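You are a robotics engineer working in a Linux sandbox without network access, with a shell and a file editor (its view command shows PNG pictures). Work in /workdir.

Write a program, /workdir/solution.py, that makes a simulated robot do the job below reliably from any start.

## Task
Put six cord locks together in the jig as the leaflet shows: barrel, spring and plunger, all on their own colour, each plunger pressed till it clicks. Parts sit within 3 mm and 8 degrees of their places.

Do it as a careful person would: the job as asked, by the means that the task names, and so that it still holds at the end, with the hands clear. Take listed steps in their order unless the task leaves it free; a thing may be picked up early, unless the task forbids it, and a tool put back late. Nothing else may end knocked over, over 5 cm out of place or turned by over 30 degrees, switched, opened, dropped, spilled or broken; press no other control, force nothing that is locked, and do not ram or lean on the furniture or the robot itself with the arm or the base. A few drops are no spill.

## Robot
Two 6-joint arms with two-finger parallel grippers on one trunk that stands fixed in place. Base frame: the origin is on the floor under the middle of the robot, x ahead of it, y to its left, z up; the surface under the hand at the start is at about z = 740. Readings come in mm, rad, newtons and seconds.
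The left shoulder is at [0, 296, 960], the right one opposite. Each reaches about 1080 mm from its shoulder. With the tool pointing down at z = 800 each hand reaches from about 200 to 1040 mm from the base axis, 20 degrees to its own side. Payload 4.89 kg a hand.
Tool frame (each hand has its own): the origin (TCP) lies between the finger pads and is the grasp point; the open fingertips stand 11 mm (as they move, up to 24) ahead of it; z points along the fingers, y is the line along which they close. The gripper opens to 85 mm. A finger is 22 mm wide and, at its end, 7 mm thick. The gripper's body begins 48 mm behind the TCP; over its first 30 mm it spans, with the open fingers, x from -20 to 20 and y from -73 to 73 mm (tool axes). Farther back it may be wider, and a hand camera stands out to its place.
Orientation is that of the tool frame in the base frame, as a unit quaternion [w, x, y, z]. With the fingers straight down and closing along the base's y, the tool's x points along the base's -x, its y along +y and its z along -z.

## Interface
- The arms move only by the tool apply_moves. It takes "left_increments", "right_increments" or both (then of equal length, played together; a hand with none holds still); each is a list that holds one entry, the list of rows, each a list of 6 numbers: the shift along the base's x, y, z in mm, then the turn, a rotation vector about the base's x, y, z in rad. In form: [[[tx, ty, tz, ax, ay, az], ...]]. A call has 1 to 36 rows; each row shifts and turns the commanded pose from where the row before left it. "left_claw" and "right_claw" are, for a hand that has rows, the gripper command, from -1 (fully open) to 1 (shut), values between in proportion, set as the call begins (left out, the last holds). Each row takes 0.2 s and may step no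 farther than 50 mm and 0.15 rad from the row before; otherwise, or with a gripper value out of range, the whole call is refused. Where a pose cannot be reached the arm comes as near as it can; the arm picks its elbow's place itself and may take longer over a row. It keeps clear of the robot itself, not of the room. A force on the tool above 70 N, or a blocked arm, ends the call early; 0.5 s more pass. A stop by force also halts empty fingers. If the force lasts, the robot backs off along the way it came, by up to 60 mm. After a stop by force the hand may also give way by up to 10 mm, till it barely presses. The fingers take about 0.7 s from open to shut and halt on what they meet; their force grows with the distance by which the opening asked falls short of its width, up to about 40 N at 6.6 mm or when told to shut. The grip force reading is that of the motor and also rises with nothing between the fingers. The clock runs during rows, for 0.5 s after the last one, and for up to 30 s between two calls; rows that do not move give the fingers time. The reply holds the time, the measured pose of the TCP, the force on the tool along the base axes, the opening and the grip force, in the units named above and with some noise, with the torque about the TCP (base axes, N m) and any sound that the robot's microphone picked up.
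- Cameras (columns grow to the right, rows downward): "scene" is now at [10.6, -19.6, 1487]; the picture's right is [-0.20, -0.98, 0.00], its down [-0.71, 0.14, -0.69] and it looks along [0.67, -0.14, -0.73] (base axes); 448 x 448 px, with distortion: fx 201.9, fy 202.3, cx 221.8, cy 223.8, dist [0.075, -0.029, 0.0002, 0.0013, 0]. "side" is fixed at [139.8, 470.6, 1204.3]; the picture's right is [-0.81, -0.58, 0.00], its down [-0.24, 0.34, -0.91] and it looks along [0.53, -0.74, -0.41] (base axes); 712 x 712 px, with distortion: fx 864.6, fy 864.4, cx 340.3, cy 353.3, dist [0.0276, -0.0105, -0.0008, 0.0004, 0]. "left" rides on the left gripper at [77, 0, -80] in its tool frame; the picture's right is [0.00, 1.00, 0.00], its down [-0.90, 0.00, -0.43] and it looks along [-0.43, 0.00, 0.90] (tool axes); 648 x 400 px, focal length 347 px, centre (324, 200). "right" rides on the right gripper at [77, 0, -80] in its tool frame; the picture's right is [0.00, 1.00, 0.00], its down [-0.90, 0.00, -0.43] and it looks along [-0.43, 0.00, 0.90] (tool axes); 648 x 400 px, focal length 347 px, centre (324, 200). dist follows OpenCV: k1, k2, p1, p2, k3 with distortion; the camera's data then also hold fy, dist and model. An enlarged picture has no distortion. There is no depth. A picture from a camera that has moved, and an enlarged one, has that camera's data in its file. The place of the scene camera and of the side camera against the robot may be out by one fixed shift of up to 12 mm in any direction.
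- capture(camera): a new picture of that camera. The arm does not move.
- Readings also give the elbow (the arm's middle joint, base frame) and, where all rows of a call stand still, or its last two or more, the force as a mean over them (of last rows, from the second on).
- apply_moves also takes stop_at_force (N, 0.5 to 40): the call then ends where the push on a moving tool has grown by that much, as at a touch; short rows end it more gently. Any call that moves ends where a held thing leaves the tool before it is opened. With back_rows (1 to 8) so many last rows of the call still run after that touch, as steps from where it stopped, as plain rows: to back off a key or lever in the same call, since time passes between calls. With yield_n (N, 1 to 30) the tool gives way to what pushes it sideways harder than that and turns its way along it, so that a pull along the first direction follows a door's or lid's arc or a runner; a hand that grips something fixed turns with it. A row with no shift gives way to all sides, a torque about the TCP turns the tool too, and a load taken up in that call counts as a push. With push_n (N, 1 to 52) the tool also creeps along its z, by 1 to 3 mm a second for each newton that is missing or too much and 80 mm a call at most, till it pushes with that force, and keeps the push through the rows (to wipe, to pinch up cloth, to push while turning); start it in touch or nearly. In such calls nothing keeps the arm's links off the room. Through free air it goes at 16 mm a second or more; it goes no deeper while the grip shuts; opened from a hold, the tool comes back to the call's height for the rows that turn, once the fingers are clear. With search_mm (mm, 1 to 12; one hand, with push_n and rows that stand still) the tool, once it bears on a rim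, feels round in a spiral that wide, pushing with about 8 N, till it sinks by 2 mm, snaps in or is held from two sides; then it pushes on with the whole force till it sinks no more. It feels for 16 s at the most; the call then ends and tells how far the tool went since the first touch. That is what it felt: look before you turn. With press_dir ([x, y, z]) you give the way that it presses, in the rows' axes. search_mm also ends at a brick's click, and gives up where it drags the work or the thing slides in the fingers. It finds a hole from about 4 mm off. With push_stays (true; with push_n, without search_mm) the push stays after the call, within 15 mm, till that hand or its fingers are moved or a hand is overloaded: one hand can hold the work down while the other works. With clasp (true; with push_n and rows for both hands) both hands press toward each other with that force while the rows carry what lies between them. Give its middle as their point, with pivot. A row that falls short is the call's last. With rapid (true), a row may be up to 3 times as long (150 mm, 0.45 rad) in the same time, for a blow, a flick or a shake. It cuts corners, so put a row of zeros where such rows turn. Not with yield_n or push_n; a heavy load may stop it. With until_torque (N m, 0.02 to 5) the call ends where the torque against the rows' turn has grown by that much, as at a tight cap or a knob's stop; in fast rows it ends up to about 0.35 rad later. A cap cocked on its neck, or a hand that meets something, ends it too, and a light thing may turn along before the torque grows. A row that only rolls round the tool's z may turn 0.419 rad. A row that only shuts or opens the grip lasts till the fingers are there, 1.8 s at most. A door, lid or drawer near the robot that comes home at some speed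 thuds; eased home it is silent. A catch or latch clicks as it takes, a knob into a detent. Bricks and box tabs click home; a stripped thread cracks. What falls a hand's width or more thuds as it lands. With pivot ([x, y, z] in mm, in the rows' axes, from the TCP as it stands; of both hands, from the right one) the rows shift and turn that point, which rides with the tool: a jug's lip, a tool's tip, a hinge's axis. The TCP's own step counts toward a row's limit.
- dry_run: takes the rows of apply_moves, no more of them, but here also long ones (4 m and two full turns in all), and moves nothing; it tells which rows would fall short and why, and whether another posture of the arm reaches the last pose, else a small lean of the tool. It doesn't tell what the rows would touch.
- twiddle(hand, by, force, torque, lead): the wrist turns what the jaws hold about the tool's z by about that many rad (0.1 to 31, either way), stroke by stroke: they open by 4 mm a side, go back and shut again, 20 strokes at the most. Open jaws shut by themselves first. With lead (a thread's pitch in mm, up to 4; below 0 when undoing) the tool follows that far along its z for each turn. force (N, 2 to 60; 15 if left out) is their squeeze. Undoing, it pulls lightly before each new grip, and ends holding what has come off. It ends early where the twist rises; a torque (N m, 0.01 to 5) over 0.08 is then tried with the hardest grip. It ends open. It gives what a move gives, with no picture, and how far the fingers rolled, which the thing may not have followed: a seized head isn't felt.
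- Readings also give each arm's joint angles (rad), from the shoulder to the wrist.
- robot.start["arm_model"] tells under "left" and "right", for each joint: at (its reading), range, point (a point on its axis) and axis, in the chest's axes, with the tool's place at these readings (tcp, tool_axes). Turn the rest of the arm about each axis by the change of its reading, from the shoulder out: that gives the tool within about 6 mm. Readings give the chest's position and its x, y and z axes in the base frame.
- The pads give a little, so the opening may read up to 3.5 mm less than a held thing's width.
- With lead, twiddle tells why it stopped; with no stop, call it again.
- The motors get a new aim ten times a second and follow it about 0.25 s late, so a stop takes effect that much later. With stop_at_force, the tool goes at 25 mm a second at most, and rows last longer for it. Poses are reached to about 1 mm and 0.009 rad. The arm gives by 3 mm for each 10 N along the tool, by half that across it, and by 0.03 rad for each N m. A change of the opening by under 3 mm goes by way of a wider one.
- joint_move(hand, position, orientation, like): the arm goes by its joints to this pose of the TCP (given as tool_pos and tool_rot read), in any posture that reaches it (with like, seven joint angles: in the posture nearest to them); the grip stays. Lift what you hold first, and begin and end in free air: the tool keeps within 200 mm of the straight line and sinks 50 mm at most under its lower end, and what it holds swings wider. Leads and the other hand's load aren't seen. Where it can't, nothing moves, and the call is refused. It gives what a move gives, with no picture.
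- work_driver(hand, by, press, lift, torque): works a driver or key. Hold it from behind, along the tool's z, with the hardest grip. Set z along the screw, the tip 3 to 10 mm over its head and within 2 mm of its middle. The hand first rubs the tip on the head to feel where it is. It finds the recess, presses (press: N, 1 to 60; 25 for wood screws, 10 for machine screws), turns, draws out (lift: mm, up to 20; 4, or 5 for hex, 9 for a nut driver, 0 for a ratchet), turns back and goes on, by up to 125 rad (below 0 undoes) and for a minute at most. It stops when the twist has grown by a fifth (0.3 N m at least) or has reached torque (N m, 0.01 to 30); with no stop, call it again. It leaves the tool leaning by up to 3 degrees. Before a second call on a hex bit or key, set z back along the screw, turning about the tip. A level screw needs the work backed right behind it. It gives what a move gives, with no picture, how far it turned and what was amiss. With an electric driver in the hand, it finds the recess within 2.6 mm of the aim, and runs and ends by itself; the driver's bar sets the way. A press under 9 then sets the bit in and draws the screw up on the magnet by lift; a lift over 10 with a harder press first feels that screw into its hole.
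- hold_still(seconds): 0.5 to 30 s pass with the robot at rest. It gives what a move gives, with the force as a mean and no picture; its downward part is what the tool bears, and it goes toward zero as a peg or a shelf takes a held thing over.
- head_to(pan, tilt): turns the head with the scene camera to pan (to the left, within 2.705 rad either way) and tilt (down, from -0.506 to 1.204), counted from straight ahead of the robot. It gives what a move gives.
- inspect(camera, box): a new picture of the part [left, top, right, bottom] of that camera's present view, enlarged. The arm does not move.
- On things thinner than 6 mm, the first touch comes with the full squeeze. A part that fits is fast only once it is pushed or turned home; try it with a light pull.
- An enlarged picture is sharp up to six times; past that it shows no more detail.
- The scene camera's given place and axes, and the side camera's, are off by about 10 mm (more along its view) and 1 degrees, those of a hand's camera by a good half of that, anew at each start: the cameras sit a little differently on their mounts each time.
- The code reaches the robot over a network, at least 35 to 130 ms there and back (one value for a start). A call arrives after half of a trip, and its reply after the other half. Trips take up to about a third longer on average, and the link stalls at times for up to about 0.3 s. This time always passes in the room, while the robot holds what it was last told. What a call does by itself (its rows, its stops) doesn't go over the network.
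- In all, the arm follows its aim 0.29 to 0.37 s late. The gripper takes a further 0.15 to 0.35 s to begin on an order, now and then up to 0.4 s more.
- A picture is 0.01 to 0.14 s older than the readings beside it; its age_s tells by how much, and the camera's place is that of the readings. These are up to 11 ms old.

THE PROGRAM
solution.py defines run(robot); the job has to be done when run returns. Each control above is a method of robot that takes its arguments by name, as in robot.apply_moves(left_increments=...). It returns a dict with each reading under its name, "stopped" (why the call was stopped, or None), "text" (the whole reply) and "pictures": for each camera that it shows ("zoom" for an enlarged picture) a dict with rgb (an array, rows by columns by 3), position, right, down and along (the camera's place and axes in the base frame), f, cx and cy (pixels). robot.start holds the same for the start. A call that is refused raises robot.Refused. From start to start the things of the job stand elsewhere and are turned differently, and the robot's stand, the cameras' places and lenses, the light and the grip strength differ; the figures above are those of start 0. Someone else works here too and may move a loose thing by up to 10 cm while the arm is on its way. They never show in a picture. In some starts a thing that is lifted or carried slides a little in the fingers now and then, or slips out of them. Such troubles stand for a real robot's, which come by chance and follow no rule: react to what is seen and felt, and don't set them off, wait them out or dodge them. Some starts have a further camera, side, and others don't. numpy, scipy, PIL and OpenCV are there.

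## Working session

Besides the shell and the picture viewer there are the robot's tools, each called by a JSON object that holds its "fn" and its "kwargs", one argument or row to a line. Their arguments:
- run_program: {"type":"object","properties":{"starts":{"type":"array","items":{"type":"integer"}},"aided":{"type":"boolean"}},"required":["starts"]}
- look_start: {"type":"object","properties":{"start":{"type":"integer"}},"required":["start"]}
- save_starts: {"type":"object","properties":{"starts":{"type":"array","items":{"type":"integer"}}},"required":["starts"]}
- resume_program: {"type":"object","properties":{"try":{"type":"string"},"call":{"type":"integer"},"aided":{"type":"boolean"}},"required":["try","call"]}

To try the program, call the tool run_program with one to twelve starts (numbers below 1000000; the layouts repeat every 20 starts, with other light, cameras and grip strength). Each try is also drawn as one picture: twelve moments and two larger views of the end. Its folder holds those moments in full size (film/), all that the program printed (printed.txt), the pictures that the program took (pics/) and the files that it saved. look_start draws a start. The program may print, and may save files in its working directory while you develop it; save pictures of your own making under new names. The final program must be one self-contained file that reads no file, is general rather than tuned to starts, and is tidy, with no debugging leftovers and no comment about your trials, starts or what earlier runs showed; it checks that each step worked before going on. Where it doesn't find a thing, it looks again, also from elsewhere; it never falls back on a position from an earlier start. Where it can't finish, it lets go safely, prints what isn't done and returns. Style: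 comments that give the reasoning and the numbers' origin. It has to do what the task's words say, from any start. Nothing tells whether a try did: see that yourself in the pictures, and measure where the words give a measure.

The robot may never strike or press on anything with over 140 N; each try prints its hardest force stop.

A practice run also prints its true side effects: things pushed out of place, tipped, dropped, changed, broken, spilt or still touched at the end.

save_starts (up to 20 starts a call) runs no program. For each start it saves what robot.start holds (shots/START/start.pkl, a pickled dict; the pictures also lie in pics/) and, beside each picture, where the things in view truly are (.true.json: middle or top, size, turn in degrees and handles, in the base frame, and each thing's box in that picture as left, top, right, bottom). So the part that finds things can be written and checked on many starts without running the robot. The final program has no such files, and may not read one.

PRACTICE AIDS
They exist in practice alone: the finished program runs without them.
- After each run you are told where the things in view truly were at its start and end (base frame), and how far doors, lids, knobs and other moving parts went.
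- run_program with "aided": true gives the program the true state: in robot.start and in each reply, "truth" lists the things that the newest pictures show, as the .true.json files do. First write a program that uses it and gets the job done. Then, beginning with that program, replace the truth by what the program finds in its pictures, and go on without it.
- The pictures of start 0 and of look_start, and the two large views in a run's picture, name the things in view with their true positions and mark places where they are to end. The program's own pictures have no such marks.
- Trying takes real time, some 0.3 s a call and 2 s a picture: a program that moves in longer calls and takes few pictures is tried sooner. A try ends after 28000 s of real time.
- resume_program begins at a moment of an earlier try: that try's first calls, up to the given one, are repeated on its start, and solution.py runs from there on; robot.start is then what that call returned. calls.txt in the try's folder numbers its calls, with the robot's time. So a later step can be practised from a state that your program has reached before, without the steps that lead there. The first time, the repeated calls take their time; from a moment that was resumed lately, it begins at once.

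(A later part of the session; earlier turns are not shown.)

```bash
cd /workdir && cat src/40_parts.py src/45_seeing.py; cat tools/state.py; cat tools/checks.py; cat tmp/t35.py
```

```text
# ------------------------------------------------------------------------- the parts and their poses

def oval(length, width, z):
    """Points round a level oval with flat sides; it is a circle if length and width are equal."""
    angles = (np.arange(32) + 0.5) * np.pi / 16
    x = np.cos(angles) * width / 2 + np.sign(np.cos(angles)) * (length - width) / 2
    return np.c_[x, np.sin(angles) * width / 2, np.full(32, z)]


class Shape:
    """Oval slabs (length, width, bottom, top, chamfer) about a part's middle; z is up in the lock."""

    def __init__(self, name, *slabs, cord, grip, seated):
        self.name, self.slabs = name, slabs
        self.cord = cord  # the height of the 7 mm hole for the cord
        self.grip = grip  # how far down the fingertips best reach
        self.seated = seated  # the height of its middle over the table when it is in its place
        self.length, self.width, _, self.top, _ = slabs[-1]
        self.hulls = [np.vstack([oval(length - 2 * inset, width - 2 * inset, z) for inset, z in (
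            (chamfer, bottom), (0, bottom + chamfer), (0, top - chamfer), (chamfer, top))])
            for length, width, bottom, top, chamfer in slabs]
        self.points = np.vstack(self.hulls)
        self.radius = np.linalg.norm(self.points, axis=1).max()


BARREL = Shape("barrel", (28, 20, -18, 18, 1.0), cord=6.3, grip=15, seated=24)
SPRING = Shape("spring", (9.4, 9.4, -10, 10, 0.3), cord=None, grip=8, seated=18)
PLUNGER = Shape("plunger", (21, 13, -14, 8, 1.0), (25, 17, 6, 14, 1.0), cord=-7, grip=9, seated=43)
STEPS = (BARREL, SPRING, PLUNGER)
RIM = BARREL.seated + BARREL.top
COLOURS = ("red", "blue", "black")

# The middle of the spring's wire: a right-handed helix of seven turns, the outer two closed.
COIL = np.array([(4.25 * np.cos(2 * np.pi * turn), 4.25 * np.sin(2 * np.pi * turn),
                  np.interp(turn, (-3.5, -2.5, 2.5, 3.5), (-9.55, -8.85, 8.85, 9.55))) for turn in within(3.5, 1 / 24)])


@dataclass(eq=False)
class Part:
    shape: Shape
    colour: str
    pose: np.ndarray
    parked: bool = False  # whether the hand has stood it on a free place

    def __str__(self):
        return f"{self.colour} {self.shape.name}"

    @property
    def middle(self):
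        return self.pose[:3, 3]

    @property
    def foot(self):
        return to_world(self.pose, self.shape.points)[:, 2].min()

    @property
    def tilt(self):
        return np.arccos(np.clip(self.pose[2, 2], -1, 1))

    def at(self, pose):
        return Part(self.shape, self.colour, pose)

    def distance(self, points):
        """How far points lie outside the part."""
        x, y, z = np.moveaxis(to_local(self.pose, points), -1, 0)
        return np.min([slab_distance(np.hypot(np.maximum(abs(x) - (length - width) / 2, 0), y) - width / 2,
                                     np.maximum(z - top, bottom - z))
                       for length, width, bottom, top, _ in self.shape.slabs], 0)

    def gap(self, other):
        """About how far apart two parts are; below zero where they overlap."""
        return min(a.distance(np.vstack([b.middle, to_world(b.pose, b.shape.points)])).min()
                   for a, b in ((self, other), (other, self)))

    def turned(self, turn):
        """The part, turned about its middle by a rotation vector in its own axes."""
        return self.at(self.pose @ pose_of(turn=turn))


def slab_distance(beside, above):
    """The distance to a prism, from the distances beyond its side and beyond its end."""
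    return np.hypot(np.maximum(beside, 0), np.maximum(above, 0)) + np.minimum(np.maximum(beside, above), 0)


def attitude(yaw, tilt):
    return flat_pose(0, 0, 0, yaw * DEG) @ pose_of(turn=(tilt * DEG, 0, 0))
# ---------------------------------------------------------------------------- seeing parts in pictures

# Shares of a part's sketch that show in a picture: about all of it for a part in clear view, up to
# two thirds for a look-alike such as a pocket. A half will do for a part that is already known.
LIKELY, ENOUGH, SURE = 0.5, 0.68, 0.8


def disc(diameter):
    return cv2.getStructuringElement(cv2.MORPH_ELLIPSE, (2 * int(diameter / 2) + 1,) * 2)


def likeness(shades, colour):
    """How much each pixel looks like a part of this colour: 0 not at all, about 1 fully.

    Each ramp runs from the most that wood, trays and shadows show to the least that a part shows.
    """
    red, green, blue = np.moveaxis(shades, -1, 0)
    if colour == "red":
        return np.interp(red - green, (0.4, 0.8), (0, 1))
    if colour == "blue":
        return np.interp(blue - red, (0.1, 0.5), (0, 1))
    if colour == "black":  # dark and, though the wood's glow tints it, with less hue than a shadow on wood
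        hue = np.ptp(shades, axis=-1)
        return np.interp(-shades.max(-1) - 0.7 * hue, (-0.3, 1.6), (0, 1.4)) * np.interp(hue, (0.45, 0.8), (1, 0))
    return 2 * (blue - red)  # steel has no colour of its own, but is bluer than what it lies on


def coils(shades, scale):
    """From 0 to 1, how much each pixel lies among thin lines, bluish or dark, at `scale` pixels a mm."""
    red, _, blue = cv2.split(np.exp(shades))
    lines = np.maximum(cv2.morphologyEx(blue, cv2.MORPH_TOPHAT, disc(5)),
                       cv2.morphologyEx(red, cv2.MORPH_BLACKHAT, disc(5)))
    lines = np.interp(lines, (0.06, 0.2), (0, 255)).astype(np.uint8)
    # Closing fills a spring's coil, 8 mm wide inside; opening then removes single lines such as edges.
    filled = cv2.morphologyEx(lines, cv2.MORPH_CLOSE, disc(8.5 * scale))
    return cv2.morphologyEx(filled, cv2.MORPH_OPEN, disc(5 * scale)) / 255


def traits(shades, tint, contrast):
    """What a picture and a sketch are compared by: the edges' directions and the steps in a tint.

    Doubling an edge's angle makes it count the same whichever of its sides is the brighter, and its
    strength is capped, so that neither the light nor the background matters.
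    """
    down, right = np.gradient(blurred(shades, 0.7).reshape(*tint.shape, -1), axis=(0, 1))
    strength = np.sum(down ** 2 + right ** 2, 2) + 0.08 ** 2  # 0.08 damps the grain
    layers = (np.sum(right ** 2 - down ** 2, 2) / strength, np.sum(2 * right * down, 2) / strength,
              0.7 * np.tanh((tint - blurred(tint, 5.7)) / contrast))
    return np.array([blurred(layer, 1.0) for layer in layers])


class Window:
    """A picture round a part, in cells of `cell` mm, with room for the part to be shifted."""

    def __init__(self, picture, part, shifts, cell):
        self.picture, self.half = picture, int(part.shape.radius / cell) + 11
        self.centre, self.zoom = picture.pixels(part.middle), 1 / (cell * picture.scale(part.middle))
        steps = self.cells(part.middle + shifts).round().astype(int) - self.half
        self.places = tuple((steps - steps.min(0)).T[::-1])
        warp = np.c_[np.eye(2) * self.zoom, self.half - steps.min(0) - self.centre * self.zoom]
        size = [next_fast_len(int(span) + 2 * self.half, True) for span in np.ptp(steps, axis=0)]
        shades = cv2.warpAffine(blurred(picture.shades, 0.3 / self.zoom), warp, size, borderMode=cv2.BORDER_REPLICATE)
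        self.seen = cv2.warpAffine(np.uint8(~picture.hidden), warp, size) > 0
        self.tint = likeness(shades, part.colour).astype(np.float32)
        self.traits = traits(shades, self.tint, 0.12) * self.seen
        self.spectrum = rfft2(self.traits)
        energy = cv2.blur(np.sum(self.traits ** 2, 0), (2 * self.half,) * 2, anchor=(0, 0))
        self.norms = np.sqrt(energy[self.places] + 1e-3)

    def cells(self, points):
        return (self.picture.pixels(points) - self.centre) * self.zoom + self.half

    def sketch(self, part):
        """The traits of a part as it would look from here, and the cells that it would cover."""
        def line(points):
            return (16 * self.cells(to_world(part.pose, points))).astype(np.int32)

        shape, eye = part.shape, to_local(part.pose, self.picture.eye)
        canvas, cover = np.zeros((2, 2 * self.half, 2 * self.half), np.uint8)
        if shape is SPRING:
            canvas = cv2.polylines(cover, [line(COIL)], False, 100, 3, cv2.LINE_AA, 4)
        else:
            for hull in shape.hulls[::1 if eye[2] > 0 else -1]:  # the nearer slab is painted last
                end = hull[-32:] if eye[2] > 0 else hull[:32]
                faces = [(cover, hull, 100), (canvas, hull, 100), (canvas, end, 125)]
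                side = np.copysign(shape.slabs[0][1] / 2, eye[1])
                if hull is shape.hulls[0] and eye[1] / side > 1:  # the cord's hole
                    faces.append((canvas, oval(7, 7, side)[:, (0, 2, 1)] + shape.cord * UP, 60))
                if shape is BARREL and eye[2] > shape.top:  # the bore's mouth
                    faces.append((canvas, oval(22, 14, shape.top), 60))
                for image, points, shade in faces:
                    cv2.fillConvexPoly(image, cv2.convexHull(line(points)), shade, cv2.LINE_AA, 4)
        return traits(canvas / np.float32(100), cover / np.float32(100), 0.35), cover > 50

    def correlation(self, part):
        """For each of the shifts, how well a part fits."""
        drawn, size = self.sketch(part)[0], self.seen.shape
        products = irfft2(np.sum(self.spectrum * rfft2(drawn, size).conj(), 0), size)
        return products[self.places] / (self.norms * np.linalg.norm(drawn) * 2 * self.half)


def ranked(pictures, parts, shifts, cell, floor=-np.inf):
    """Parts with one middle, each at the best of some shifts that leaves it over a floor; the best first."""
    windows = [Window(picture, parts[0], shifts, cell) for picture in pictures]
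    fits = []
    for part in parts:
        scores = sum(window.correlation(part) for window in windows) - (part.foot + shifts[:, 2] < floor)
        fits.append((scores.max(), part.at(shifted(part.pose, shifts[scores.argmax()]))))
    return [part for _, part in sorted(fits, key=lambda fit: -fit[0])]


def fine_cell(part):
    """The size of the cells that show a part's details: a spring's wire is 0.8 mm thick."""
    return 0.21 if part.shape is SPRING else 0.35


def support(part, pictures):
    """How much of a part's sketch shows in some pictures: about 1 if it is there, and of its colour."""
    shares = []
    for picture in pictures:
        window = Window(picture, part, np.zeros((1, 3)), fine_cell(part))
        drawn, cover = window.sketch(part)
        size = len(cover)
        seen, found = window.seen[:size, :size], window.traits[:2, :size, :size]
        common, edges = np.sum(drawn[:2] * found), np.sum(drawn[:2] ** 2, 0)
        expected = max(edges[seen].sum(), edges.sum() / 2)
        if part.shape is SPRING:  # wire can be faint and print is bold, so the pattern counts more than its strength
            energy = np.sum(cv2.dilate(np.uint8(cover), disc(7)) * found ** 2)
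            shares.append(2 * common / np.sqrt(expected * (energy + expected / 2)))
        else:  # 0.35 lies between a blue part in the shade and a black one in warm light
            shares.append(common / expected * (np.sum(window.tint[:size, :size][cover & seen] - 0.35) > 0))
    return np.mean(shares)


def refined(pictures, part, axes, steps, cell):
    """A part, turned about some of its axes by steps of so many degrees, and shifted, to fit better."""
    for step in steps:
        # Turned about its length, a spring changes its looks only slowly.
        turns = np.multiply(axes, step * DEG) * (1, 1, 6 if part.shape is SPRING else 1)
        part = ranked(pictures, [part.turned(turn) for turn in (np.zeros(3), *turns, *-turns)],
                      lattice(*[within(5 * cell, cell / 2)] * 3), cell)[0]
    return part


def recognise(pictures, colour, spot, floor):
    """The part of a colour that fits best near a spot, over a floor's height, and its support."""
    # The search reaches about half a part's length from the spot, in cells that still show its outline or wire.
    shapes, reach, cell, rolls, leans = (BARREL, PLUNGER), 18, 1.0, (0, 90), (15, 40, 65, 115, 145, 180)
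    if colour == "steel":
        shapes, reach, cell, rolls, leans = (SPRING,), 7, 0.25, (0, 90, 180, 270), (20, 45, 68)
    shifts = lattice(within(reach, reach / 14), within(reach, reach / 14), np.arange(3, 40, 0.6) + floor - spot[2])
    best, most = None, 0.0
    # Most parts stand and some lie; one that has fallen onto a rim or into a pocket may lean any way.
    for tilts, circle, axes, tries in (((0,), 90, [UP], 2), ((90,), 360, np.eye(3), 2), (leans, 360, np.eye(3), 4)):
        guesses = [Part(shape, colour, shifted(attitude(yaw, tilt) @ attitude(roll, 0), spot))
                   for shape, tilt, yaw, roll in product(shapes, tilts, range(0, circle, 18), rolls)]
        for part in ranked(pictures, guesses, shifts, cell, floor - 3)[:tries]:
            part = refined(pictures, part, axes, (8, 8, 5, 5), 0.7 * cell)
            part = refined(pictures, part, axes, (3, 2, 1.5, 1), fine_cell(part))
            if part.shape is BARREL and part.tilt > 0:  # its ends differ only in the details
                part = ranked(pictures, [part, part.turned((np.pi, 0, 0))], np.zeros((1, 3)), fine_cell(part))[0]
            share = support(part, pictures) - 0.03 * (part.tilt > 0)  # a free tilt always fits a little better
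            if share > most and part.foot > floor - 2.5:
                best, most = part, share
            if most > SURE:
                return best, most
    return best, most


def confirm(part, picture, tolerance):
    """A part, shifted level to fit a new picture; None unless it shows within `tolerance` mm."""
    found = ranked([picture], [part], lattice(within(4, 0.1), within(4, 0.1), 0), 0.21)[0]
    shows = support(found, [picture]) > LIKELY
    return found if shows and np.linalg.norm(found.middle - part.middle) < tolerance else None


def look_into(barrel, picture):
    """What a barrel holds, seen from above: "nothing", a "spring" in its well, or "something" else."""
    brightest, darkest = np.exp(picture.shades.max(2)), np.exp(picture.shades.min(2))
    bore = to_world(barrel.pose, lattice(within(7, 0.4), within(4.8, 0.4), BARREL.top))[None]
    rim = to_world(barrel.pose, oval(25, 17, BARREL.top))[None]
    # An open bore is at most half as bright as the rim; steel in it is paler than any of the plastics.
    if np.median(picture.sample(brightest, bore)) > 0.75 * np.median(picture.sample(brightest, rim)):
        return "something"
    usual, pale = np.percentile(picture.sample(darkest, bore), (50, 95))
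    if pale - usual < 0.26:
        return "nothing"
    # A spring in its well shows its whole top coil as a pale ring in the middle; a leaning one doesn't.
    coil = oval(8.4, 8.4, SPRING.seated - BARREL.seated + 9)
    play = lattice(within(1.2, 0.2), within(1.2, 0.2), 0)
    rings = picture.sample(darkest, to_world(barrel.pose, coil + play[:, None]))
    return "spring" if np.percentile(rings, 15, axis=1).max() > (usual + pale) / 2 else "something"


def slide(held, before, after):
    """How far a part, given in the tool's frame, has slid between two pictures from the hand.

    The directions of edges are compared, as they stay when the light or the background changes.
    """
    def edges(picture, shifts):
        tool = picture.nominal @ np.linalg.inv(CAMERA)
        scale = picture.scale(to_world(tool, held.middle))
        image = cv2.GaussianBlur(np.log(picture.rgb.astype(np.float32) + 12), (0, 0), 0.12 * scale)
        slope = (np.gradient(image, axis=0) + 1j * np.gradient(image, axis=1)) * scale
        doubled = np.sum(slope ** 2, 2) / (np.sum(abs(slope) ** 2, 2) + 0.16)  # 0.16 damps the grain
        image = np.dstack([doubled.real, doubled.imag])
        seen = picture.sample(image - cv2.GaussianBlur(image, (0, 0), scale), to_world(tool, face + shifts[:, None]))
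        return unit(np.nan_to_num(seen).reshape(len(shifts), -1) + 1e-9)

    shape = held.shape
    if shape is SPRING:
        face = held.middle + lattice(0, within(3.5, 0.5), within(12, 0.3))
    else:
        face = held.middle + lattice(within(15, 0.3), within(12, 0.6), -shape.top)
        face = face[held.distance(face) < 0.8]
    shifts = lattice(within(6, 0.25), 0, within(6, 0.5))
    match = edges(after, shifts) @ edges(before, np.zeros((1, 3)))[0]
    return np.linalg.norm(shifts[match.argmax()]) if match.max() > 0.25 else np.inf
from logs import *
import core as c
def state(path, call=None):
    S=pickle.load(open(path+'/states.pkl','rb')); L=load(path)
    k=max(k for k in S if call is None or k<=call); s=pickle.loads(S[k])
    class R: start=unpack(L[0][2])
    hand=c.Hand(R); hand.reply=[r for _,_,r in L[:k] if 'right_tool_rot' in r][-1]; hand.mount_error=s['mount']; hand.balance=s['balance']
    b=c.Bench.__new__(c.Bench); b.jig=s['jig']; b.height=b.jig[2,3]; b.boxes=s['boxes']; b.hollows=[(b.jig,c.pocket_distance)]+[(p,c.hole_distance) for p,_ in b.boxes[2:]]; b.wood=s['wood']; b.table=s['table']
    for n in ('tall','taller','bare','clutter'): setattr(b,n,s[n].astype(float))
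    sh={x.name:x for x in c.STEPS}
    b.loose=[c.Part(sh[n],col,p) for n,col,p in s['loose']]
    job=c.Job.__new__(c.Job); job.hand=hand; job.bench=b; job.held=None; job.locks=[c.Lock(*l) for l in s['locks']]; job.record(job.locks[0],job.locks[0].has)
    job.planner=c.Planner(hand,b); job.L=L
    return job
from logs import *
import re
def picture_at(L,i,mount,balance):
    """Picture of call i (1-based as in dev.txt)"""
    class R:
        start=unpack(L[0][2])
        def inspect(s,**k): return unpack(L[i-1][2])
        capture=inspect
    h=core.Hand(R()); h.mount_error=mount; h.balance=balance
    j=i-2
    while 'right_tool_pos' not in L[j][2]: j-=1
    h.reply=L[j][2]
    return h.picture(None if L[i-1][0]=='capture' else h.pose[:3,3],50)
def checks(path):
    L=load(path); S={k:pickle.loads(v) for k,v in pickle.load(open(path+'/states.pkl','rb')).items()}
    for line in open(path+'/dev.txt'):
        m=re.match(r'(\d+)   confirm (\w+) barrel \[(\S+) (\S+) 76[34]\.\d\] t0 y(89|9[01])',line)
        if m:
            i=int(m[1]); ks=[k for k in S if k>=i]; s=S[min(ks)] if ks else S[max(S)]
            lock=min((core.Lock(*l) for l in s['locks']),key=lambda l:np.hypot(l.pocket[0,3]-float(m[3]),l.pocket[1,3]-float(m[4])))
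            if not ks and path[-2:]!='13' : lock.has=-1
            yield i,lock,picture_at(L,i,s['mount'],s['balance'])
def examined(path):
    """(call, colour, spot, pictures, truth near) for each examine of a run with dev.txt"""
    L=load(path); s=pickle.loads(list(pickle.load(open(path+'/states.pkl','rb')).values())[0])
    for line in open(path+'/dev.txt'):
        m=re.match(r'(\d+) examine (\w+) \[(\S+) (\S+) (\S+)\] -> (.*)',line)
        if m:
            i=int(m[1]); idx=[j for j in range(i,i-8,-1) if L[j-1][0]=='inspect'][:2][::-1]; spot=np.array([float(m[k]) for k in (3,4,5)])
            T=[t for j in range(i-4,min(i+2,len(L))) for t in L[j][2].get('truth',[]) if np.hypot(*(np.array(t['centre'])-spot)[:2])<15]
            yield dict(call=i,colour=m[2],spot=spot,pics=[picture_at(L,j,s['mount'],s['balance']) for j in idx],truth=T[0] if T else None,result=m[6],path=path)
import glob,json,numpy as np,cv2,sys
T=np.array([630,-604,754.]); hits=[]
for f in sorted(glob.glob('runs/032_start311/pics/*.json'),key=lambda f:int(f.split('/')[-1].split('_')[0])):
    d=json.load(open(f)); v=T-d['position']; z=v@d['along']
    if 'scene' in f or 'left' in f or 'side' in f or z<50: continue
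    p=np.array([v@d['right'],v@d['down']])/z*d['f']+(d['cx'],d['cy'])
    if 0<p[0]<648 and 0<p[1]<400: hits.append((f,p,d['f'],z))
print(len(hits),[ (h[0].split('/')[-1][:-5],h[1].round().astype(int).tolist()) for h in hits[:22]])
sel=[h for h in hits if 'zoom' not in h[0]]
sel=[sel[i] for i in (0,4,7,8,9,10) if i<len(sel)]
ims=[]
for f,p,_,_ in sel:
    im=cv2.imread(f[:-4]+'png'); cv2.circle(im,tuple(p.astype(int).tolist()),25,(0,255,0),1); im=cv2.resize(im,None,fx=.66,fy=.66,interpolation=cv2.INTER_AREA); cv2.putText(im,f.split('/')[-1][:-5],(3,14),0,.5,(255,255,255),1); ims.append(im)
while len(ims)<6: ims.append(ims[0]*0)
cv2.imwrite('tmp/m.png',np.vstack([np.hstack(ims[:3]),np.hstack(ims[3:])]))
print([h[0].split('/')[-1][:-5] for h in hits[22:]])
sel=[h for h in hits if int(h[0].split('/')[-1].split('_')[0])>int(sys.argv[1])]
sel=[h for h in sel if 'zoom' in h[0]][:3]+[h for h in sel if 'zoom' not in h[0]][-6:]
ims=[]
for f,p,_,_ in sel:
    im=cv2.imread(f[:-4]+'png'); cv2.circle(im,tuple(p.astype(int).tolist()),25,(0,255,0),1); im=cv2.resize(im,None,fx=.66,fy=.66,interpolation=cv2.INTER_AREA); cv2.putText(im,f.split('/')[-1][:-5],(3,14),0,.5,(255,255,255),1); ims.append(im)
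while len(ims)<9: ims.append(ims[0]*0)
cv2.imwrite('tmp/m.png',np.vstack([np.hstack(ims[k:k+3]) for k in (0,3,6)]))
```

```bash
cd /workdir && cat src/20_hand.py; cat tools/rec.py; cat runs/032_start311/printed.txt; ls runs/032_start311 runs/032_start309; cat runs/032_start309/printed.txt; du -sh runs; df -h . | tail -1
```

```text
# ------------------------------------------------------------------------------ cameras and the arm

# The hand camera's nominal place in the tool frame: (77, 0, -80), pitched 25.5 degrees inward.
CAMERA = pose_of((77, 0, -80), (0, -25.5 * DEG, 0)) @ flat_pose(0, 0, 0, 90 * DEG)
FOCAL, FRAME = 347.1, np.array([648, 400])
OPEN = 85.0


def tip_depth(opening):
    """How far the fingertips stand ahead of the TCP: they swing from 11 mm, open, to 24 mm, shut."""
    return float(np.interp(opening, (0, 20, 30, 43, 61, 85), (24.2, 24.2, 23.6, 22, 18.8, 11)))


def finger_boxes(opening):
    """The +y half of the gripper as boxes (low corner, high corner): pad, rib, knuckle and palm."""
    y, z = opening / 2, tip_depth(opening)
    return [((-11, y, z - 38), (11, y + 7, z)),
            ((-7, y + 7, z - 38), (7, y + 14, z - 7)),
            ((-14, y, z - 52), (14, y + 22, z - 36)),
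            ((-20, 0, -78), (20, 52 + opening / 4, z - 52))]


@cache
def hand_points(opening):
    """Points that fill the gripper and its camera, in the tool frame; closest at the fingertips."""
    boxes = finger_boxes(opening) + [((-55, 0, -125), (100, 25, -78))]
    half = np.vstack([list(product(*(np.linspace(a, b, int((b - a) / spacing) + 2) for a, b in zip(*box))))
                      for box, spacing in zip(boxes, (3.7, 7.5, 12, 16, 26))])
    return np.vstack([half, half * (1, -1, 1)])


def blurred(image, sigma):
    return cv2.GaussianBlur(image, (0, 0), sigma)


class Picture:
    """A picture without distortion and the pose of its camera."""

    def __init__(self, shot):
        self.rgb = shot["rgb"]
        self.focal = shot["f"]
        self.centre = np.array([shot["cx"], shot["cy"]]) - 0.5  # counted from the first pixel's middle
        left, _, right = np.linalg.svd(np.column_stack([shot[k] for k in ("right", "down", "along")]))
        self.nominal = pose_of(shot["position"])
        self.nominal[:3, :3] = left @ right
        self.pose = self.nominal
        self.hidden = np.zeros(self.rgb.shape[:2], bool)
        self.balance = np.ones(3)

    @property
    def eye(self):
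        return self.pose[:3, 3]

    def remount(self, error):
        """Allow for the camera sitting off its nominal place by a shift and a rotation vector."""
        self.pose = self.nominal @ pose_of(error[:3], error[3:])

    def pixels(self, points):
        local = to_local(self.pose, points)
        return local[..., :2] / np.maximum(local[..., 2:], 1) * self.focal + self.centre

    def scale(self, point):
        """Pixels for each mm at a point."""
        return self.focal / to_local(self.pose, point)[2]

    def sample(self, image, points):
        """An image of this picture's size, read at a 2-D array of points; NaN where it is unseen."""
        where = self.pixels(points).astype(np.float32)
        known = image.astype(np.float32)
        known[self.hidden] = np.nan
        return cv2.remap(known, where, None, cv2.INTER_LINEAR, borderValue=(np.nan,) * 3)

    def hide(self, points, margin):
        """Mark what a convex body covers, and `margin` mm round it, as unseen."""
        if to_local(self.pose, points)[:, 2].min() > 10:
            outline = cv2.convexHull(self.pixels(points).round().astype(np.int32))
            mask = cv2.fillConvexPoly(np.zeros(self.hidden.shape, np.uint8), outline, 1)
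            cv2.polylines(mask, [outline], True, 1, int(2 * margin * self.scale(points.mean(0))) + 3)
            self.hidden |= mask > 0

    def hide_fingers(self, tool, opening):
        for (low, high), side in product(finger_boxes(opening), (-1, 1)):
            self.hide(to_world(tool, np.array(list(product(*zip(low, high)))) * (1, side, 1)), 0.7)

    @cached_property
    def shades(self):
        """The logarithms of red, green and blue, balanced, as shares of the picture's usual brightness."""
        rgb = blurred((self.rgb * self.balance).astype(np.float32), 0.7) + 6  # 6: the grain
        return np.log(rgb / np.median(rgb.max(2)[~self.hidden]))


class Linkage:
    """Where the right arm's joints lie for a pose of the tool, in the posture that it starts in."""

    def __init__(self, start):
        model = start["arm_model"]["right"]
        base, _, _, elbow, wrist, knuckle, flange = np.array(model["point"]) + start["chest position"]
        across, outward, along = model["axis"][1], -np.array(model["axis"][5]), model["tool_axes"][2]
        tcp = np.add(model["tcp"], start["chest position"])
        self.base = base
        self.upper_arm = np.linalg.norm(np.cross(elbow - base, across))
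        self.forearm = np.linalg.norm(wrist - elbow)
        self.wrist_offset = np.linalg.norm(knuckle - wrist)
        self.tool_offset = (knuckle - base) @ across
        self.wrist_length = abs((flange - knuckle) @ outward)
        self.tool_length = (tcp - knuckle) @ along
        self.roll_limit = model["range"][6][1] - 0.1

    def solve(self, tool):
        """The last joint's angle and the links as (end, end, radius); None if out of reach."""
        along = tool[:3, 2]
        hub = tool[:3, 3] - self.tool_length * along
        x, y, _ = hub - self.base
        if np.hypot(x, y) < self.tool_offset + 90:  # nearer its first axis, the arm would swing wildly
            return None
        pan = np.arctan2(y, x) - np.arcsin(self.tool_offset / np.hypot(x, y))
        across = np.array([-np.sin(pan), np.cos(pan), 0])
        outward = unit(np.cross(along, across))
        knuckle = hub - self.wrist_length * outward
        wrist = knuckle - self.wrist_offset * across
        shoulder = self.base + ((wrist - self.base) @ across) * across
        span = np.linalg.norm(wrist - shoulder)
        # Nearly stretched or folded, the arm moves badly: keep 12 mm and about 10 degrees away.
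        if not 190 < span < self.upper_arm + self.forearm - 12:
            return None
        line = (wrist - shoulder) / span
        reach = (span ** 2 + self.upper_arm ** 2 - self.forearm ** 2) / (2 * span)
        elbow = shoulder + reach * line + np.sqrt(self.upper_arm ** 2 - reach ** 2) * np.cross(line, across)
        roll = np.arctan2(-tool[:3, 0] @ np.cross(outward, along), -tool[:3, 0] @ outward)
        # The housings are those of a UR5e: 40 mm in radius, 55 at the elbow, 20 mm past each joint.
        links = [(elbow + 20 * across, elbow + 140 * across, 58), (elbow, wrist, 42),
                 (wrist - 20 * across, knuckle, 42), (knuckle - 20 * outward, hub, 42),
                 (hub - 20 * along, tool[:3, 3] - 118 * along, 43)]
        return (roll, links) if abs(roll) < self.roll_limit else None

    def path(self, start, end):
        """Poses from start to end, one for each row; the hand never rolls through its end stop."""
        (yaw0, lean0), (yaw1, lean1) = yaw_and_lean(start), yaw_and_lean(end)
        turn = wrapped(yaw1 - yaw0)
        ends = self.solve(start), self.solve(end)
        if None not in ends:
            roll = ends[1][0] - ends[0][0]
            turn = roll + wrapped(turn - roll)
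        shift = end[:3, 3] - start[:3, 3]
        # 35 mm and 0.13 rad for each row keep within the controller's 50 mm and 0.15 rad.
        rows = max(np.linalg.norm(shift) / 35, (abs(turn) + np.linalg.norm(lean1 - lean0)) / 0.13)
        return [tool_pose(start[:3, 3] + t * shift, yaw0 + t * turn, lean0 + t * (lean1 - lean0))
                for t in np.linspace(0, 1, int(rows) + 2)[1:]]


class Hand:
    """The right hand. Each move starts from the measured pose, which takes out the joints' play."""

    def __init__(self, robot):
        self.robot = robot
        self.reply = robot.start
        self.linkage = Linkage(robot.start)
        self.mount_error = np.zeros(6)
        self.balance = np.ones(3)
        self.heard = ""

    @property
    def pose(self):
        w, x, y, z = self.reply["right_tool_rot"]
        return pose_of(self.reply["right_tool_pos"], Rotation.from_quat([x, y, z, w]).as_rotvec())

    @property
    def opening(self):
        return self.reply["right_width"]

    @property
    def force(self):
        return np.array(self.reply["right_force"])

    def send(self, rows, **options):
        """Play rows, 36 to a call. Tells whether they all ran without a stop."""
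        rows = np.array(rows, float).tolist()
        for first in range(0, len(rows), 36):
            self.reply = self.robot.apply_moves(right_increments=[rows[first:first + 36]], **options)
            self.heard += str(self.reply.get("heard", ""))
            if self.reply["stopped"]:
                return False
        return True

    def follow(self, *legs, rest=0, **options):
        """Go along paths, with a still row between them so that no corner is cut."""
        rows, last = [], self.pose
        for leg in legs:
            rows += [step_between(a, b) for a, b in zip([last] + leg, leg)] + [np.zeros(6)]
            last = leg[-1]
        return self.send(rows[:-1] + [np.zeros(6)] * rest, **options)

    def move(self, goal, **options):
        return self.follow(self.linkage.path(self.pose, goal), **options)

    def settle(self, position, tolerance):
        """Trim the position. The arm moves in steps of 1 mm, so a close fit takes several tries."""
        for _ in range(12):
            error = position - self.pose[:3, 3]
            if np.all(abs(error) < (tolerance, tolerance, tolerance + 0.4)):
                break
            self.send([np.r_[np.clip(0.7 * error, -20, 20), 0, 0, 0]])

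    def feel(self, shift, force, step):
        """Creep by a shift, `step` mm to a row. Tells whether a push of `force` stopped it."""
        count = int(np.linalg.norm(shift) / step) + 1
        return not self.send([np.r_[shift, 0, 0, 0] / count] * count, stop_at_force=force)

    def set_opening(self, width):
        """The command is linear in the opening: 1 is shut, 0 is 42 mm, -1 is fully open."""
        self.send([np.zeros(6)], right_claw=float(np.clip(1 - width / 41.8, -1, 1)))

    def picture(self, point=None, span=None):
        """A picture from the hand at rest; with a point, enlarged to `span` mm high round it."""
        if point is None:
            shot = self.robot.capture(camera="right")["pictures"]["right"]
        else:
            local = to_local(self.pose @ CAMERA @ pose_of(*np.split(self.mount_error, 2)), point)
            half = FRAME / 2 * np.clip(span * FOCAL / local[2] / FRAME[1], 1 / 6, 1)
            middle = np.clip(FRAME / 2 + FOCAL * local[:2] / local[2], half, FRAME - half)
            box = np.r_[middle - half, middle + half].round().astype(int).tolist()
            shot = self.robot.inspect(camera="right", box=box)["pictures"]["zoom"]
        picture = Picture(shot)
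        # The picture's axes are finer than the tool's quaternion, but its position strays by about
        # 1 mm from the tool's readings, by which the hand is steered; so that is taken from them.
        tool = picture.nominal @ np.linalg.inv(CAMERA)
        tool[:3, 3] = self.pose[:3, 3]
        picture.nominal = tool @ CAMERA
        picture.balance = self.balance
        picture.remount(self.mount_error)
        picture.hide_fingers(tool, self.opening)
        return picture


def viewing_pose(turned, point, distance, across=0):
    """The tool, turned as given, placed to show a point `across` pixels aside and 50 up, clear of the fingers."""
    seen = to_world(turned @ CAMERA, distance * unit(np.array([across, -50, FOCAL])))
    return shifted(turned, point - seen)
import pickle as _pickle, traceback as _traceback, builtins as _b, time as _time
_out = None
_CAP = 1400
_said = [0]
_rec = None
def _fmt(v):
    if isinstance(v, (float, np.floating)): return '%.2f' % v
    if isinstance(v, np.ndarray): return '[' + ' '.join('%.1f' % x for x in v.ravel()) + ']'
    if isinstance(v, Part): return '%s %s t%.0f y%.1f' % (v, _fmt(v.middle), v.tilt / DEG, yaw_of(v.pose) / DEG)
    return str(v)
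def log(*values):
    _out.write('%d ' % len(_rec.log) + ' '.join(map(_fmt, values)) + '\n'); _out.flush()
def print(*values):
    log('PRINT', *values); _said[0] += 1
    if _said[0] < 7 or str(values[0])[:3] in ('Not', 'All'): _b.print(len(_rec.log), ' '.join(map(_fmt, values))[:110])
class Recorder:
    def __init__(s, robot):
        s._r = robot; s.start = robot.start; s.Refused = robot.Refused; s.log = [('start', {}, s._pack(robot.start))]; s.calls = 0
    def _pack(s, r):
        r = dict(r)
        if r.get('pictures'):
            r['pictures'] = {k: dict(p, rgb=cv2.imencode('.png', p['rgb'], [cv2.IMWRITE_PNG_COMPRESSION, 1])[1]) for k, p in r['pictures'].items()}
        return r
    def __getattr__(s, name):
        def call(**kw):
            if len(s.log) > _CAP: raise RuntimeError('dev cap on calls')
            try: r = getattr(s._r, name)(**kw)
            except s.Refused as e:
                s.log.append((name, kw, {'refused': str(e)})); raise
            s.log.append((name, kw, s._pack(r)))
            if r.get('stopped') and 'as was asked' not in r['stopped']: log('STOP', r['stopped'][:150])
            if r.get('heard') and r['heard'] != 'snap': log('HEARD', r['heard'])
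            return r
        return call
_score = [0]
def _wrap(owner, name, after=None, before=None):
    d = globals() if owner is None else None
    f = d[name] if d else getattr(owner, name)
    def g(*a, **k):
        if before: before(*a, **k)
        r = f(*a, **k)
        if after: after(r, *a, **k)
        return r
    if d: d[name] = g
    else: setattr(owner, name, g)
def _keep(r, *a, **k): _score.append(r[0])
def _best():
    s = max(_score); _score[:] = [0]; return float(s)
_states = {}
def _state(job, *a):
    b = job.bench
    _states[len(_rec.log)] = _pickle.dumps(dict(loose=[(p.shape.name, p.colour, p.pose) for p in b.loose], locks=[(l.colour, l.pocket, l.has) for l in job.locks],
        mount=job.hand.mount_error, balance=job.hand.balance, jig=b.jig, boxes=b.boxes, wood=b.wood, table=b.table,
        **{k: getattr(b, k).astype(np.float16) for k in ('tall', 'taller', 'bare', 'clutter')}))
_wrap(None, 'support', lambda r, *a: _score.append(r)); _wrap(None, 'recognise', lambda r, P, *a: len(P) > 2 and log('  4 views', r[0], r[1]))
_wrap(None, 'calibrate', lambda r, h, j: log('jig', r[0][:3, 3], yaw_of(r[0]) / DEG, h.mount_error[:3], h.mount_error[3:] / DEG))
_wrap(Job, 'examine', lambda r, s, spot, c: log('examine', c, spot, '->', r, _best()))
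_wrap(None, 'confirm', lambda r, p, P, t: log('  confirm', p, '->', r and r.middle - p.middle, _best()))
_wrap(None, 'look_into', lambda r, *a: log('  into', r, _best()))
_wrap(Job, 'scoop', lambda r, s, p, t: log('  scooped'), lambda s, p, t: log('scoop', p, t[:3, 3]))
_wrap(Job, 'uncover', lambda r, *a: log('  uncover', r))
_wrap(None, 'slide', lambda r, *a: log('  slide', r))
_wrap(Job, 'take_stock', lambda r, s: log('stock', s.missing(), len(s.bench.loose), 'boxes', len(s.bench.boxes)))
_wrap(Job, 'advance', before=_state)
_wrap(Job, 'pick', lambda r, s, g: log('  held', s.held.middle, s.hand.opening), lambda s, g: log('pick', g.part, 'lean', yaw_and_lean(g.part.pose @ g.hold)[1] / DEG, 'hold', g.hold[:3, 3], g.width, g.opening, 'to', g.part.at(g.goal)))
_wrap(Job, 'insert', lambda r, s, shape, home: log('  insert', r, s.hand.pose[:3, 3] - home, s.hand.force, s.hand.opening, s.hand.heard))
_run = run
def run(robot):
    global _rec, _out
    _out = open('dev.txt', 'w')
    _rec = Recorder(robot)
    try: _run(_rec)
    except Exception as e: log(_traceback.format_exc()); _b.print('CRASH', repr(e)[:150])
    finally: _pickle.dump(_rec.log, open('log.pkl', 'wb')); _pickle.dump(_states, open('states.pkl', 'wb'))
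Looking again, as a part is not where it was put down.
Looking again, as the black plunger is not in the fingers.
Looking again, as the blue plunger does not go into its place.
Not done: the plunger of a black lock.
runs/032_start309:
calls.txt
film
film.png
pics
printed.txt
solution.py

runs/032_start311:
calls.txt
film
film.png
pics
printed.txt
solution.py
All six cord locks are put together.
11G	runs
/dev/vda        252G   13G   69G  16% /
```

```bash
cd /workdir && python3 tmp/t35.py 2400
```

```text
62 [('000_right', [219, 340]), ('002_zoom', [268, 132]), ('028_right', [441, 348]), ('030_right', [46, 250]), ('038_right', [180, 384]), ('040_right', [144, 292]), ('045_right', [21, 385]), ('101_zoom', [594, 331]), ('127_zoom', [91, 116]), ('559_right', [173, 381]), ('561_right', [151, 289]), ('565_right', [24, 382]), ('718_right', [96, 332]), ('1175_right', [175, 380]), ('1177_right', [146, 292]), ('1181_right', [26, 387]), ('1208_zoom', [596, 335]), ('1217_zoom', [95, 115]), ('1312_right', [96, 334]), ('1550_right', [175, 380]), ('1552_right', [149, 290]), ('1556_right', [24, 387])]
['1583_zoom', '1592_zoom', '1688_right', '1944_right', '1946_right', '1950_right', '1976_zoom', '1985_zoom', '2089_right', '2369_zoom', '2386_right', '2388_right', '2392_right', '2408_zoom', '2410_zoom', '2518_right', '2853_right', '2855_right', '2859_right', '2977_right', '3312_right', '3314_right', '3318_right', '3338_zoom', '3340_zoom', '3355_right', '3357_right', '3361_right', '3381_zoom', '3383_zoom', '3397_right', '3399_right', '3403_right', '3423_zoom', '3425_zoom', '3475_right', '3477_right', '3481_right', '3497_zoom', '3499_zoom']
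```

View /workdir/tmp/m.png

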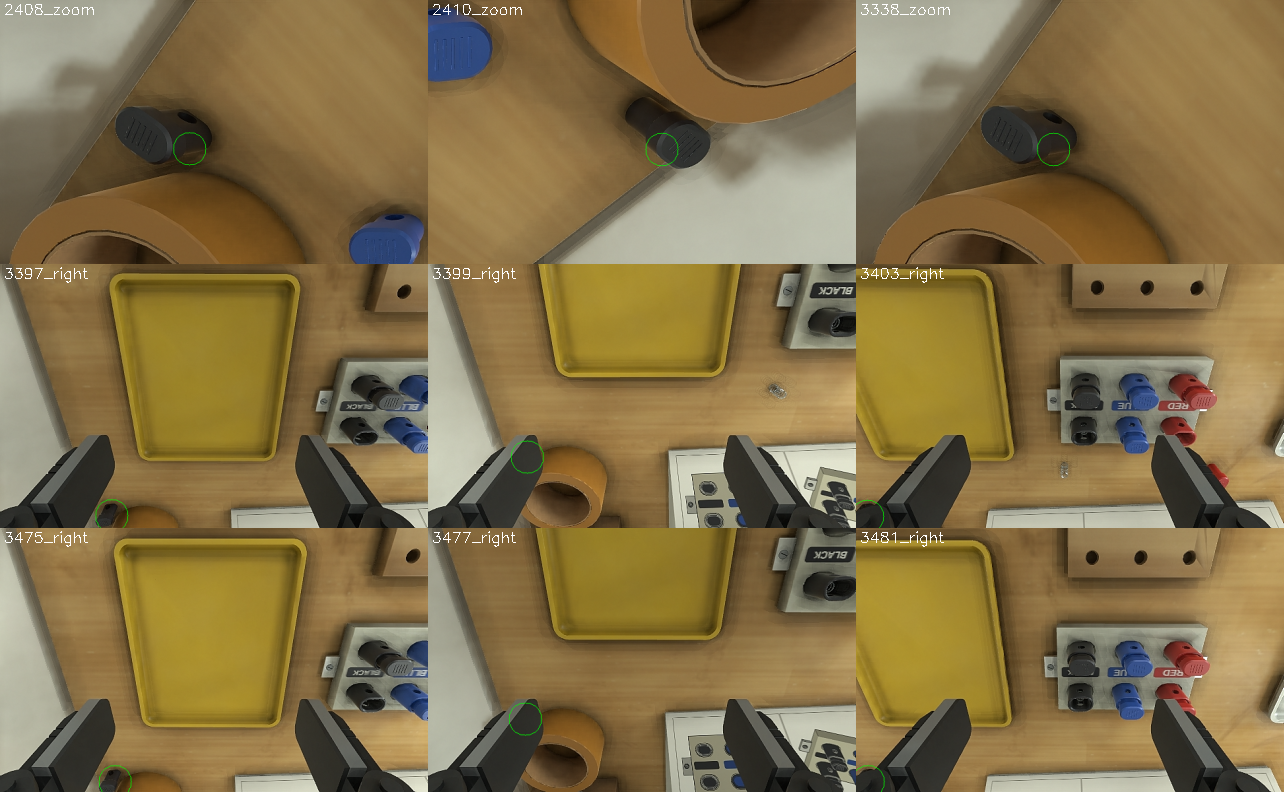

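```bash
cd /workdir && cat tmp/t7.py; ls runs | grep -E "start(11|211|31|51)$"; sed -n 1,12p runs/032_start311/calls.txt | cut -c1-200; cat runs/032_start311/pics/2408_zoom.json
```

```text
import sys; sys.path.insert(0,'tools'); sys.path.insert(0,'.')
import os; os.environ['OMP_NUM_THREADS']='1'; os.environ['OPENBLAS_NUM_THREADS']='1'
from state import *
from core import *
import time
rng=np.random.default_rng(1)
class V:
    def __init__(s,t): s.eye=(t@CAMERA)[:3,3]
for run in sys.argv[1:]:
    job=state('runs/'+run,200); pl=job.planner; b=job.bench; b.loose=[]; b.seated=[]; job.L=None
    out=[]
    vs=(400,340,200,0,-150,-240,-280,-310,-340,-365,-385)
    for u in (175,160,140,110,0,-150,-200,-240):
        row=''
        for v in vs:
            cell=''
            for shape in STEPS:
                p=Part(shape,'red',b.jig@flat_pose(u,v,shape.top,rng.uniform(0,6.3)))
                pts=to_world(p.pose,shape.points)
                if b.room(pts).min()<3 or b.read(b.tall,pts).min()<3: cell+=' '; continue
                b.loose=[p]
                t1=pl.viewpoint(p.middle,[]); t2=None if t1 is None else pl.viewpoint(p.middle,[V(t1)])
                goals=[job.locks[0].part(shape).pose@attitude(y,0) for y in (0,180)] if shape is not SPRING else [shifted(job.locks[0].pocket,(RIM+4)*UP)@attitude(y,0) for y in range(0,360,15)]
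                cell+='V' if t2 is None else '.' if pl.grasp(p,goals,True) else 'f' if pl.ferry(p) else 'X'
                b.loose=[]
            row+=cell.rjust(5)
        out.append('%5d %s'%(u,row))
    print(run,b.jig[:2,3].round(),'\n     ',''.join('%5d'%v for v in vs)); print('\n'.join(out),flush=True)
007_start31
013_start11
022_start51
025_start11
027_start211
031_start11
1 4.4 s apply_moves
2 4.6 s inspect
3 7.5 s apply_moves
4 7.6 s capture
5 11.9 s apply_moves
6 12.0 s inspect
7 14.3 s apply_moves
8 14.4 s inspect
9 21.4 s apply_moves
10 21.6 s inspect
11 23.9 s apply_moves
12 24.0 s inspect
{"position": [520.4, -529.8, 923.5], "right": [-0.7065, 0.6845, -0.1799], "down": [0.6406, 0.7265, 0.2483], "along": [0.3007, 0.0602, -0.9518], "f": 685.8, "cx": 640.1, "cy": 318.5, "age_s": 0.091}
```

```bash
cd /workdir && ls runs/027_start211 runs/030_start212 runs/031_start11; sed -e 's/for u in (175,160,140,110,0,-150,-200,-240)/for u in (200,185,170,150,120,0,-200,-240)/' -e 's/vs=(400,340,200,0,-150,-240,-280,-310,-340,-365,-385)/vs=(340,200,0,-150,-240,-280,-310,-340,-365,-385)/' tmp/t7.py > tmp/t36.py; (time timeout 550 python3 tmp/t36.py 027_start211 > tmp/o1.txt 2>&1 &) ; time timeout 550 python3 tmp/t36.py 027_start200 > tmp/o2.txt 2>&1; sleep 5; cat tmp/o1.txt tmp/o2.txt
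```

```text
runs/027_start211:
calls.txt
dev.txt
film
film.png
log.pkl
pics
printed.txt
solution.py
states.pkl

runs/030_start212:
calls.txt
dev.txt
film
film.png
log.pkl
pics
printed.txt
solution.py
states.pkl

runs/031_start11:
calls.txt
dev.txt
film
film.png
log.pkl
pics
printed.txt
solution.py
states.pkl
027_start211 [ 445. -230.] 
        340  200    0 -150 -240 -280 -310 -340 -365 -385
  200   fff                 fff                      XXX
  185   fff                 fff                       XX
  170   fff             f   f.f  fff        X   fff   X 
  150   ...   .   f.f  ..f  ...  fff  fff  fff  fff   fX
  120   ...  ...  ...  ...  ...  fff  fff  fff  fff   f 
    0                       ...  ...       fff  fff   f 
 -200   ...  ...  fff  fff  fff  fff  fff  fff  fff   X 
 -240   ...  ...  fff  fff  fff  fff  fff  fff  XfX   XX
027_start200 [ 745. -230.] 
        340  200    0 -150 -240 -280 -310 -340 -365 -385
  200   fff                 fff                       XX
  185   fff            fff  fff                  XX   XX
  170   fff       fff  fff  fff  fff        X   XXX   X 
  150   fff  fff  ..f  ..f  fff  fff  fff  fff  fff   fX
  120   fff  ...  ...  ...  fff  fff   f   fff  fff   f 
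    0   ...  ...        ..  ...  fff   f        fff  fff
 -200   ...  ...  ...  ...  ...  fff  fff  fff  fff   f 
 -240   ...  ...  ...  ...  ...  fff  fff  fff  fff   ff
real	4m15.256s
user	4m10.086s
sys	0m0.584s

real	4m48.929s
user	4m44.947s
sys	0m0.547s
```

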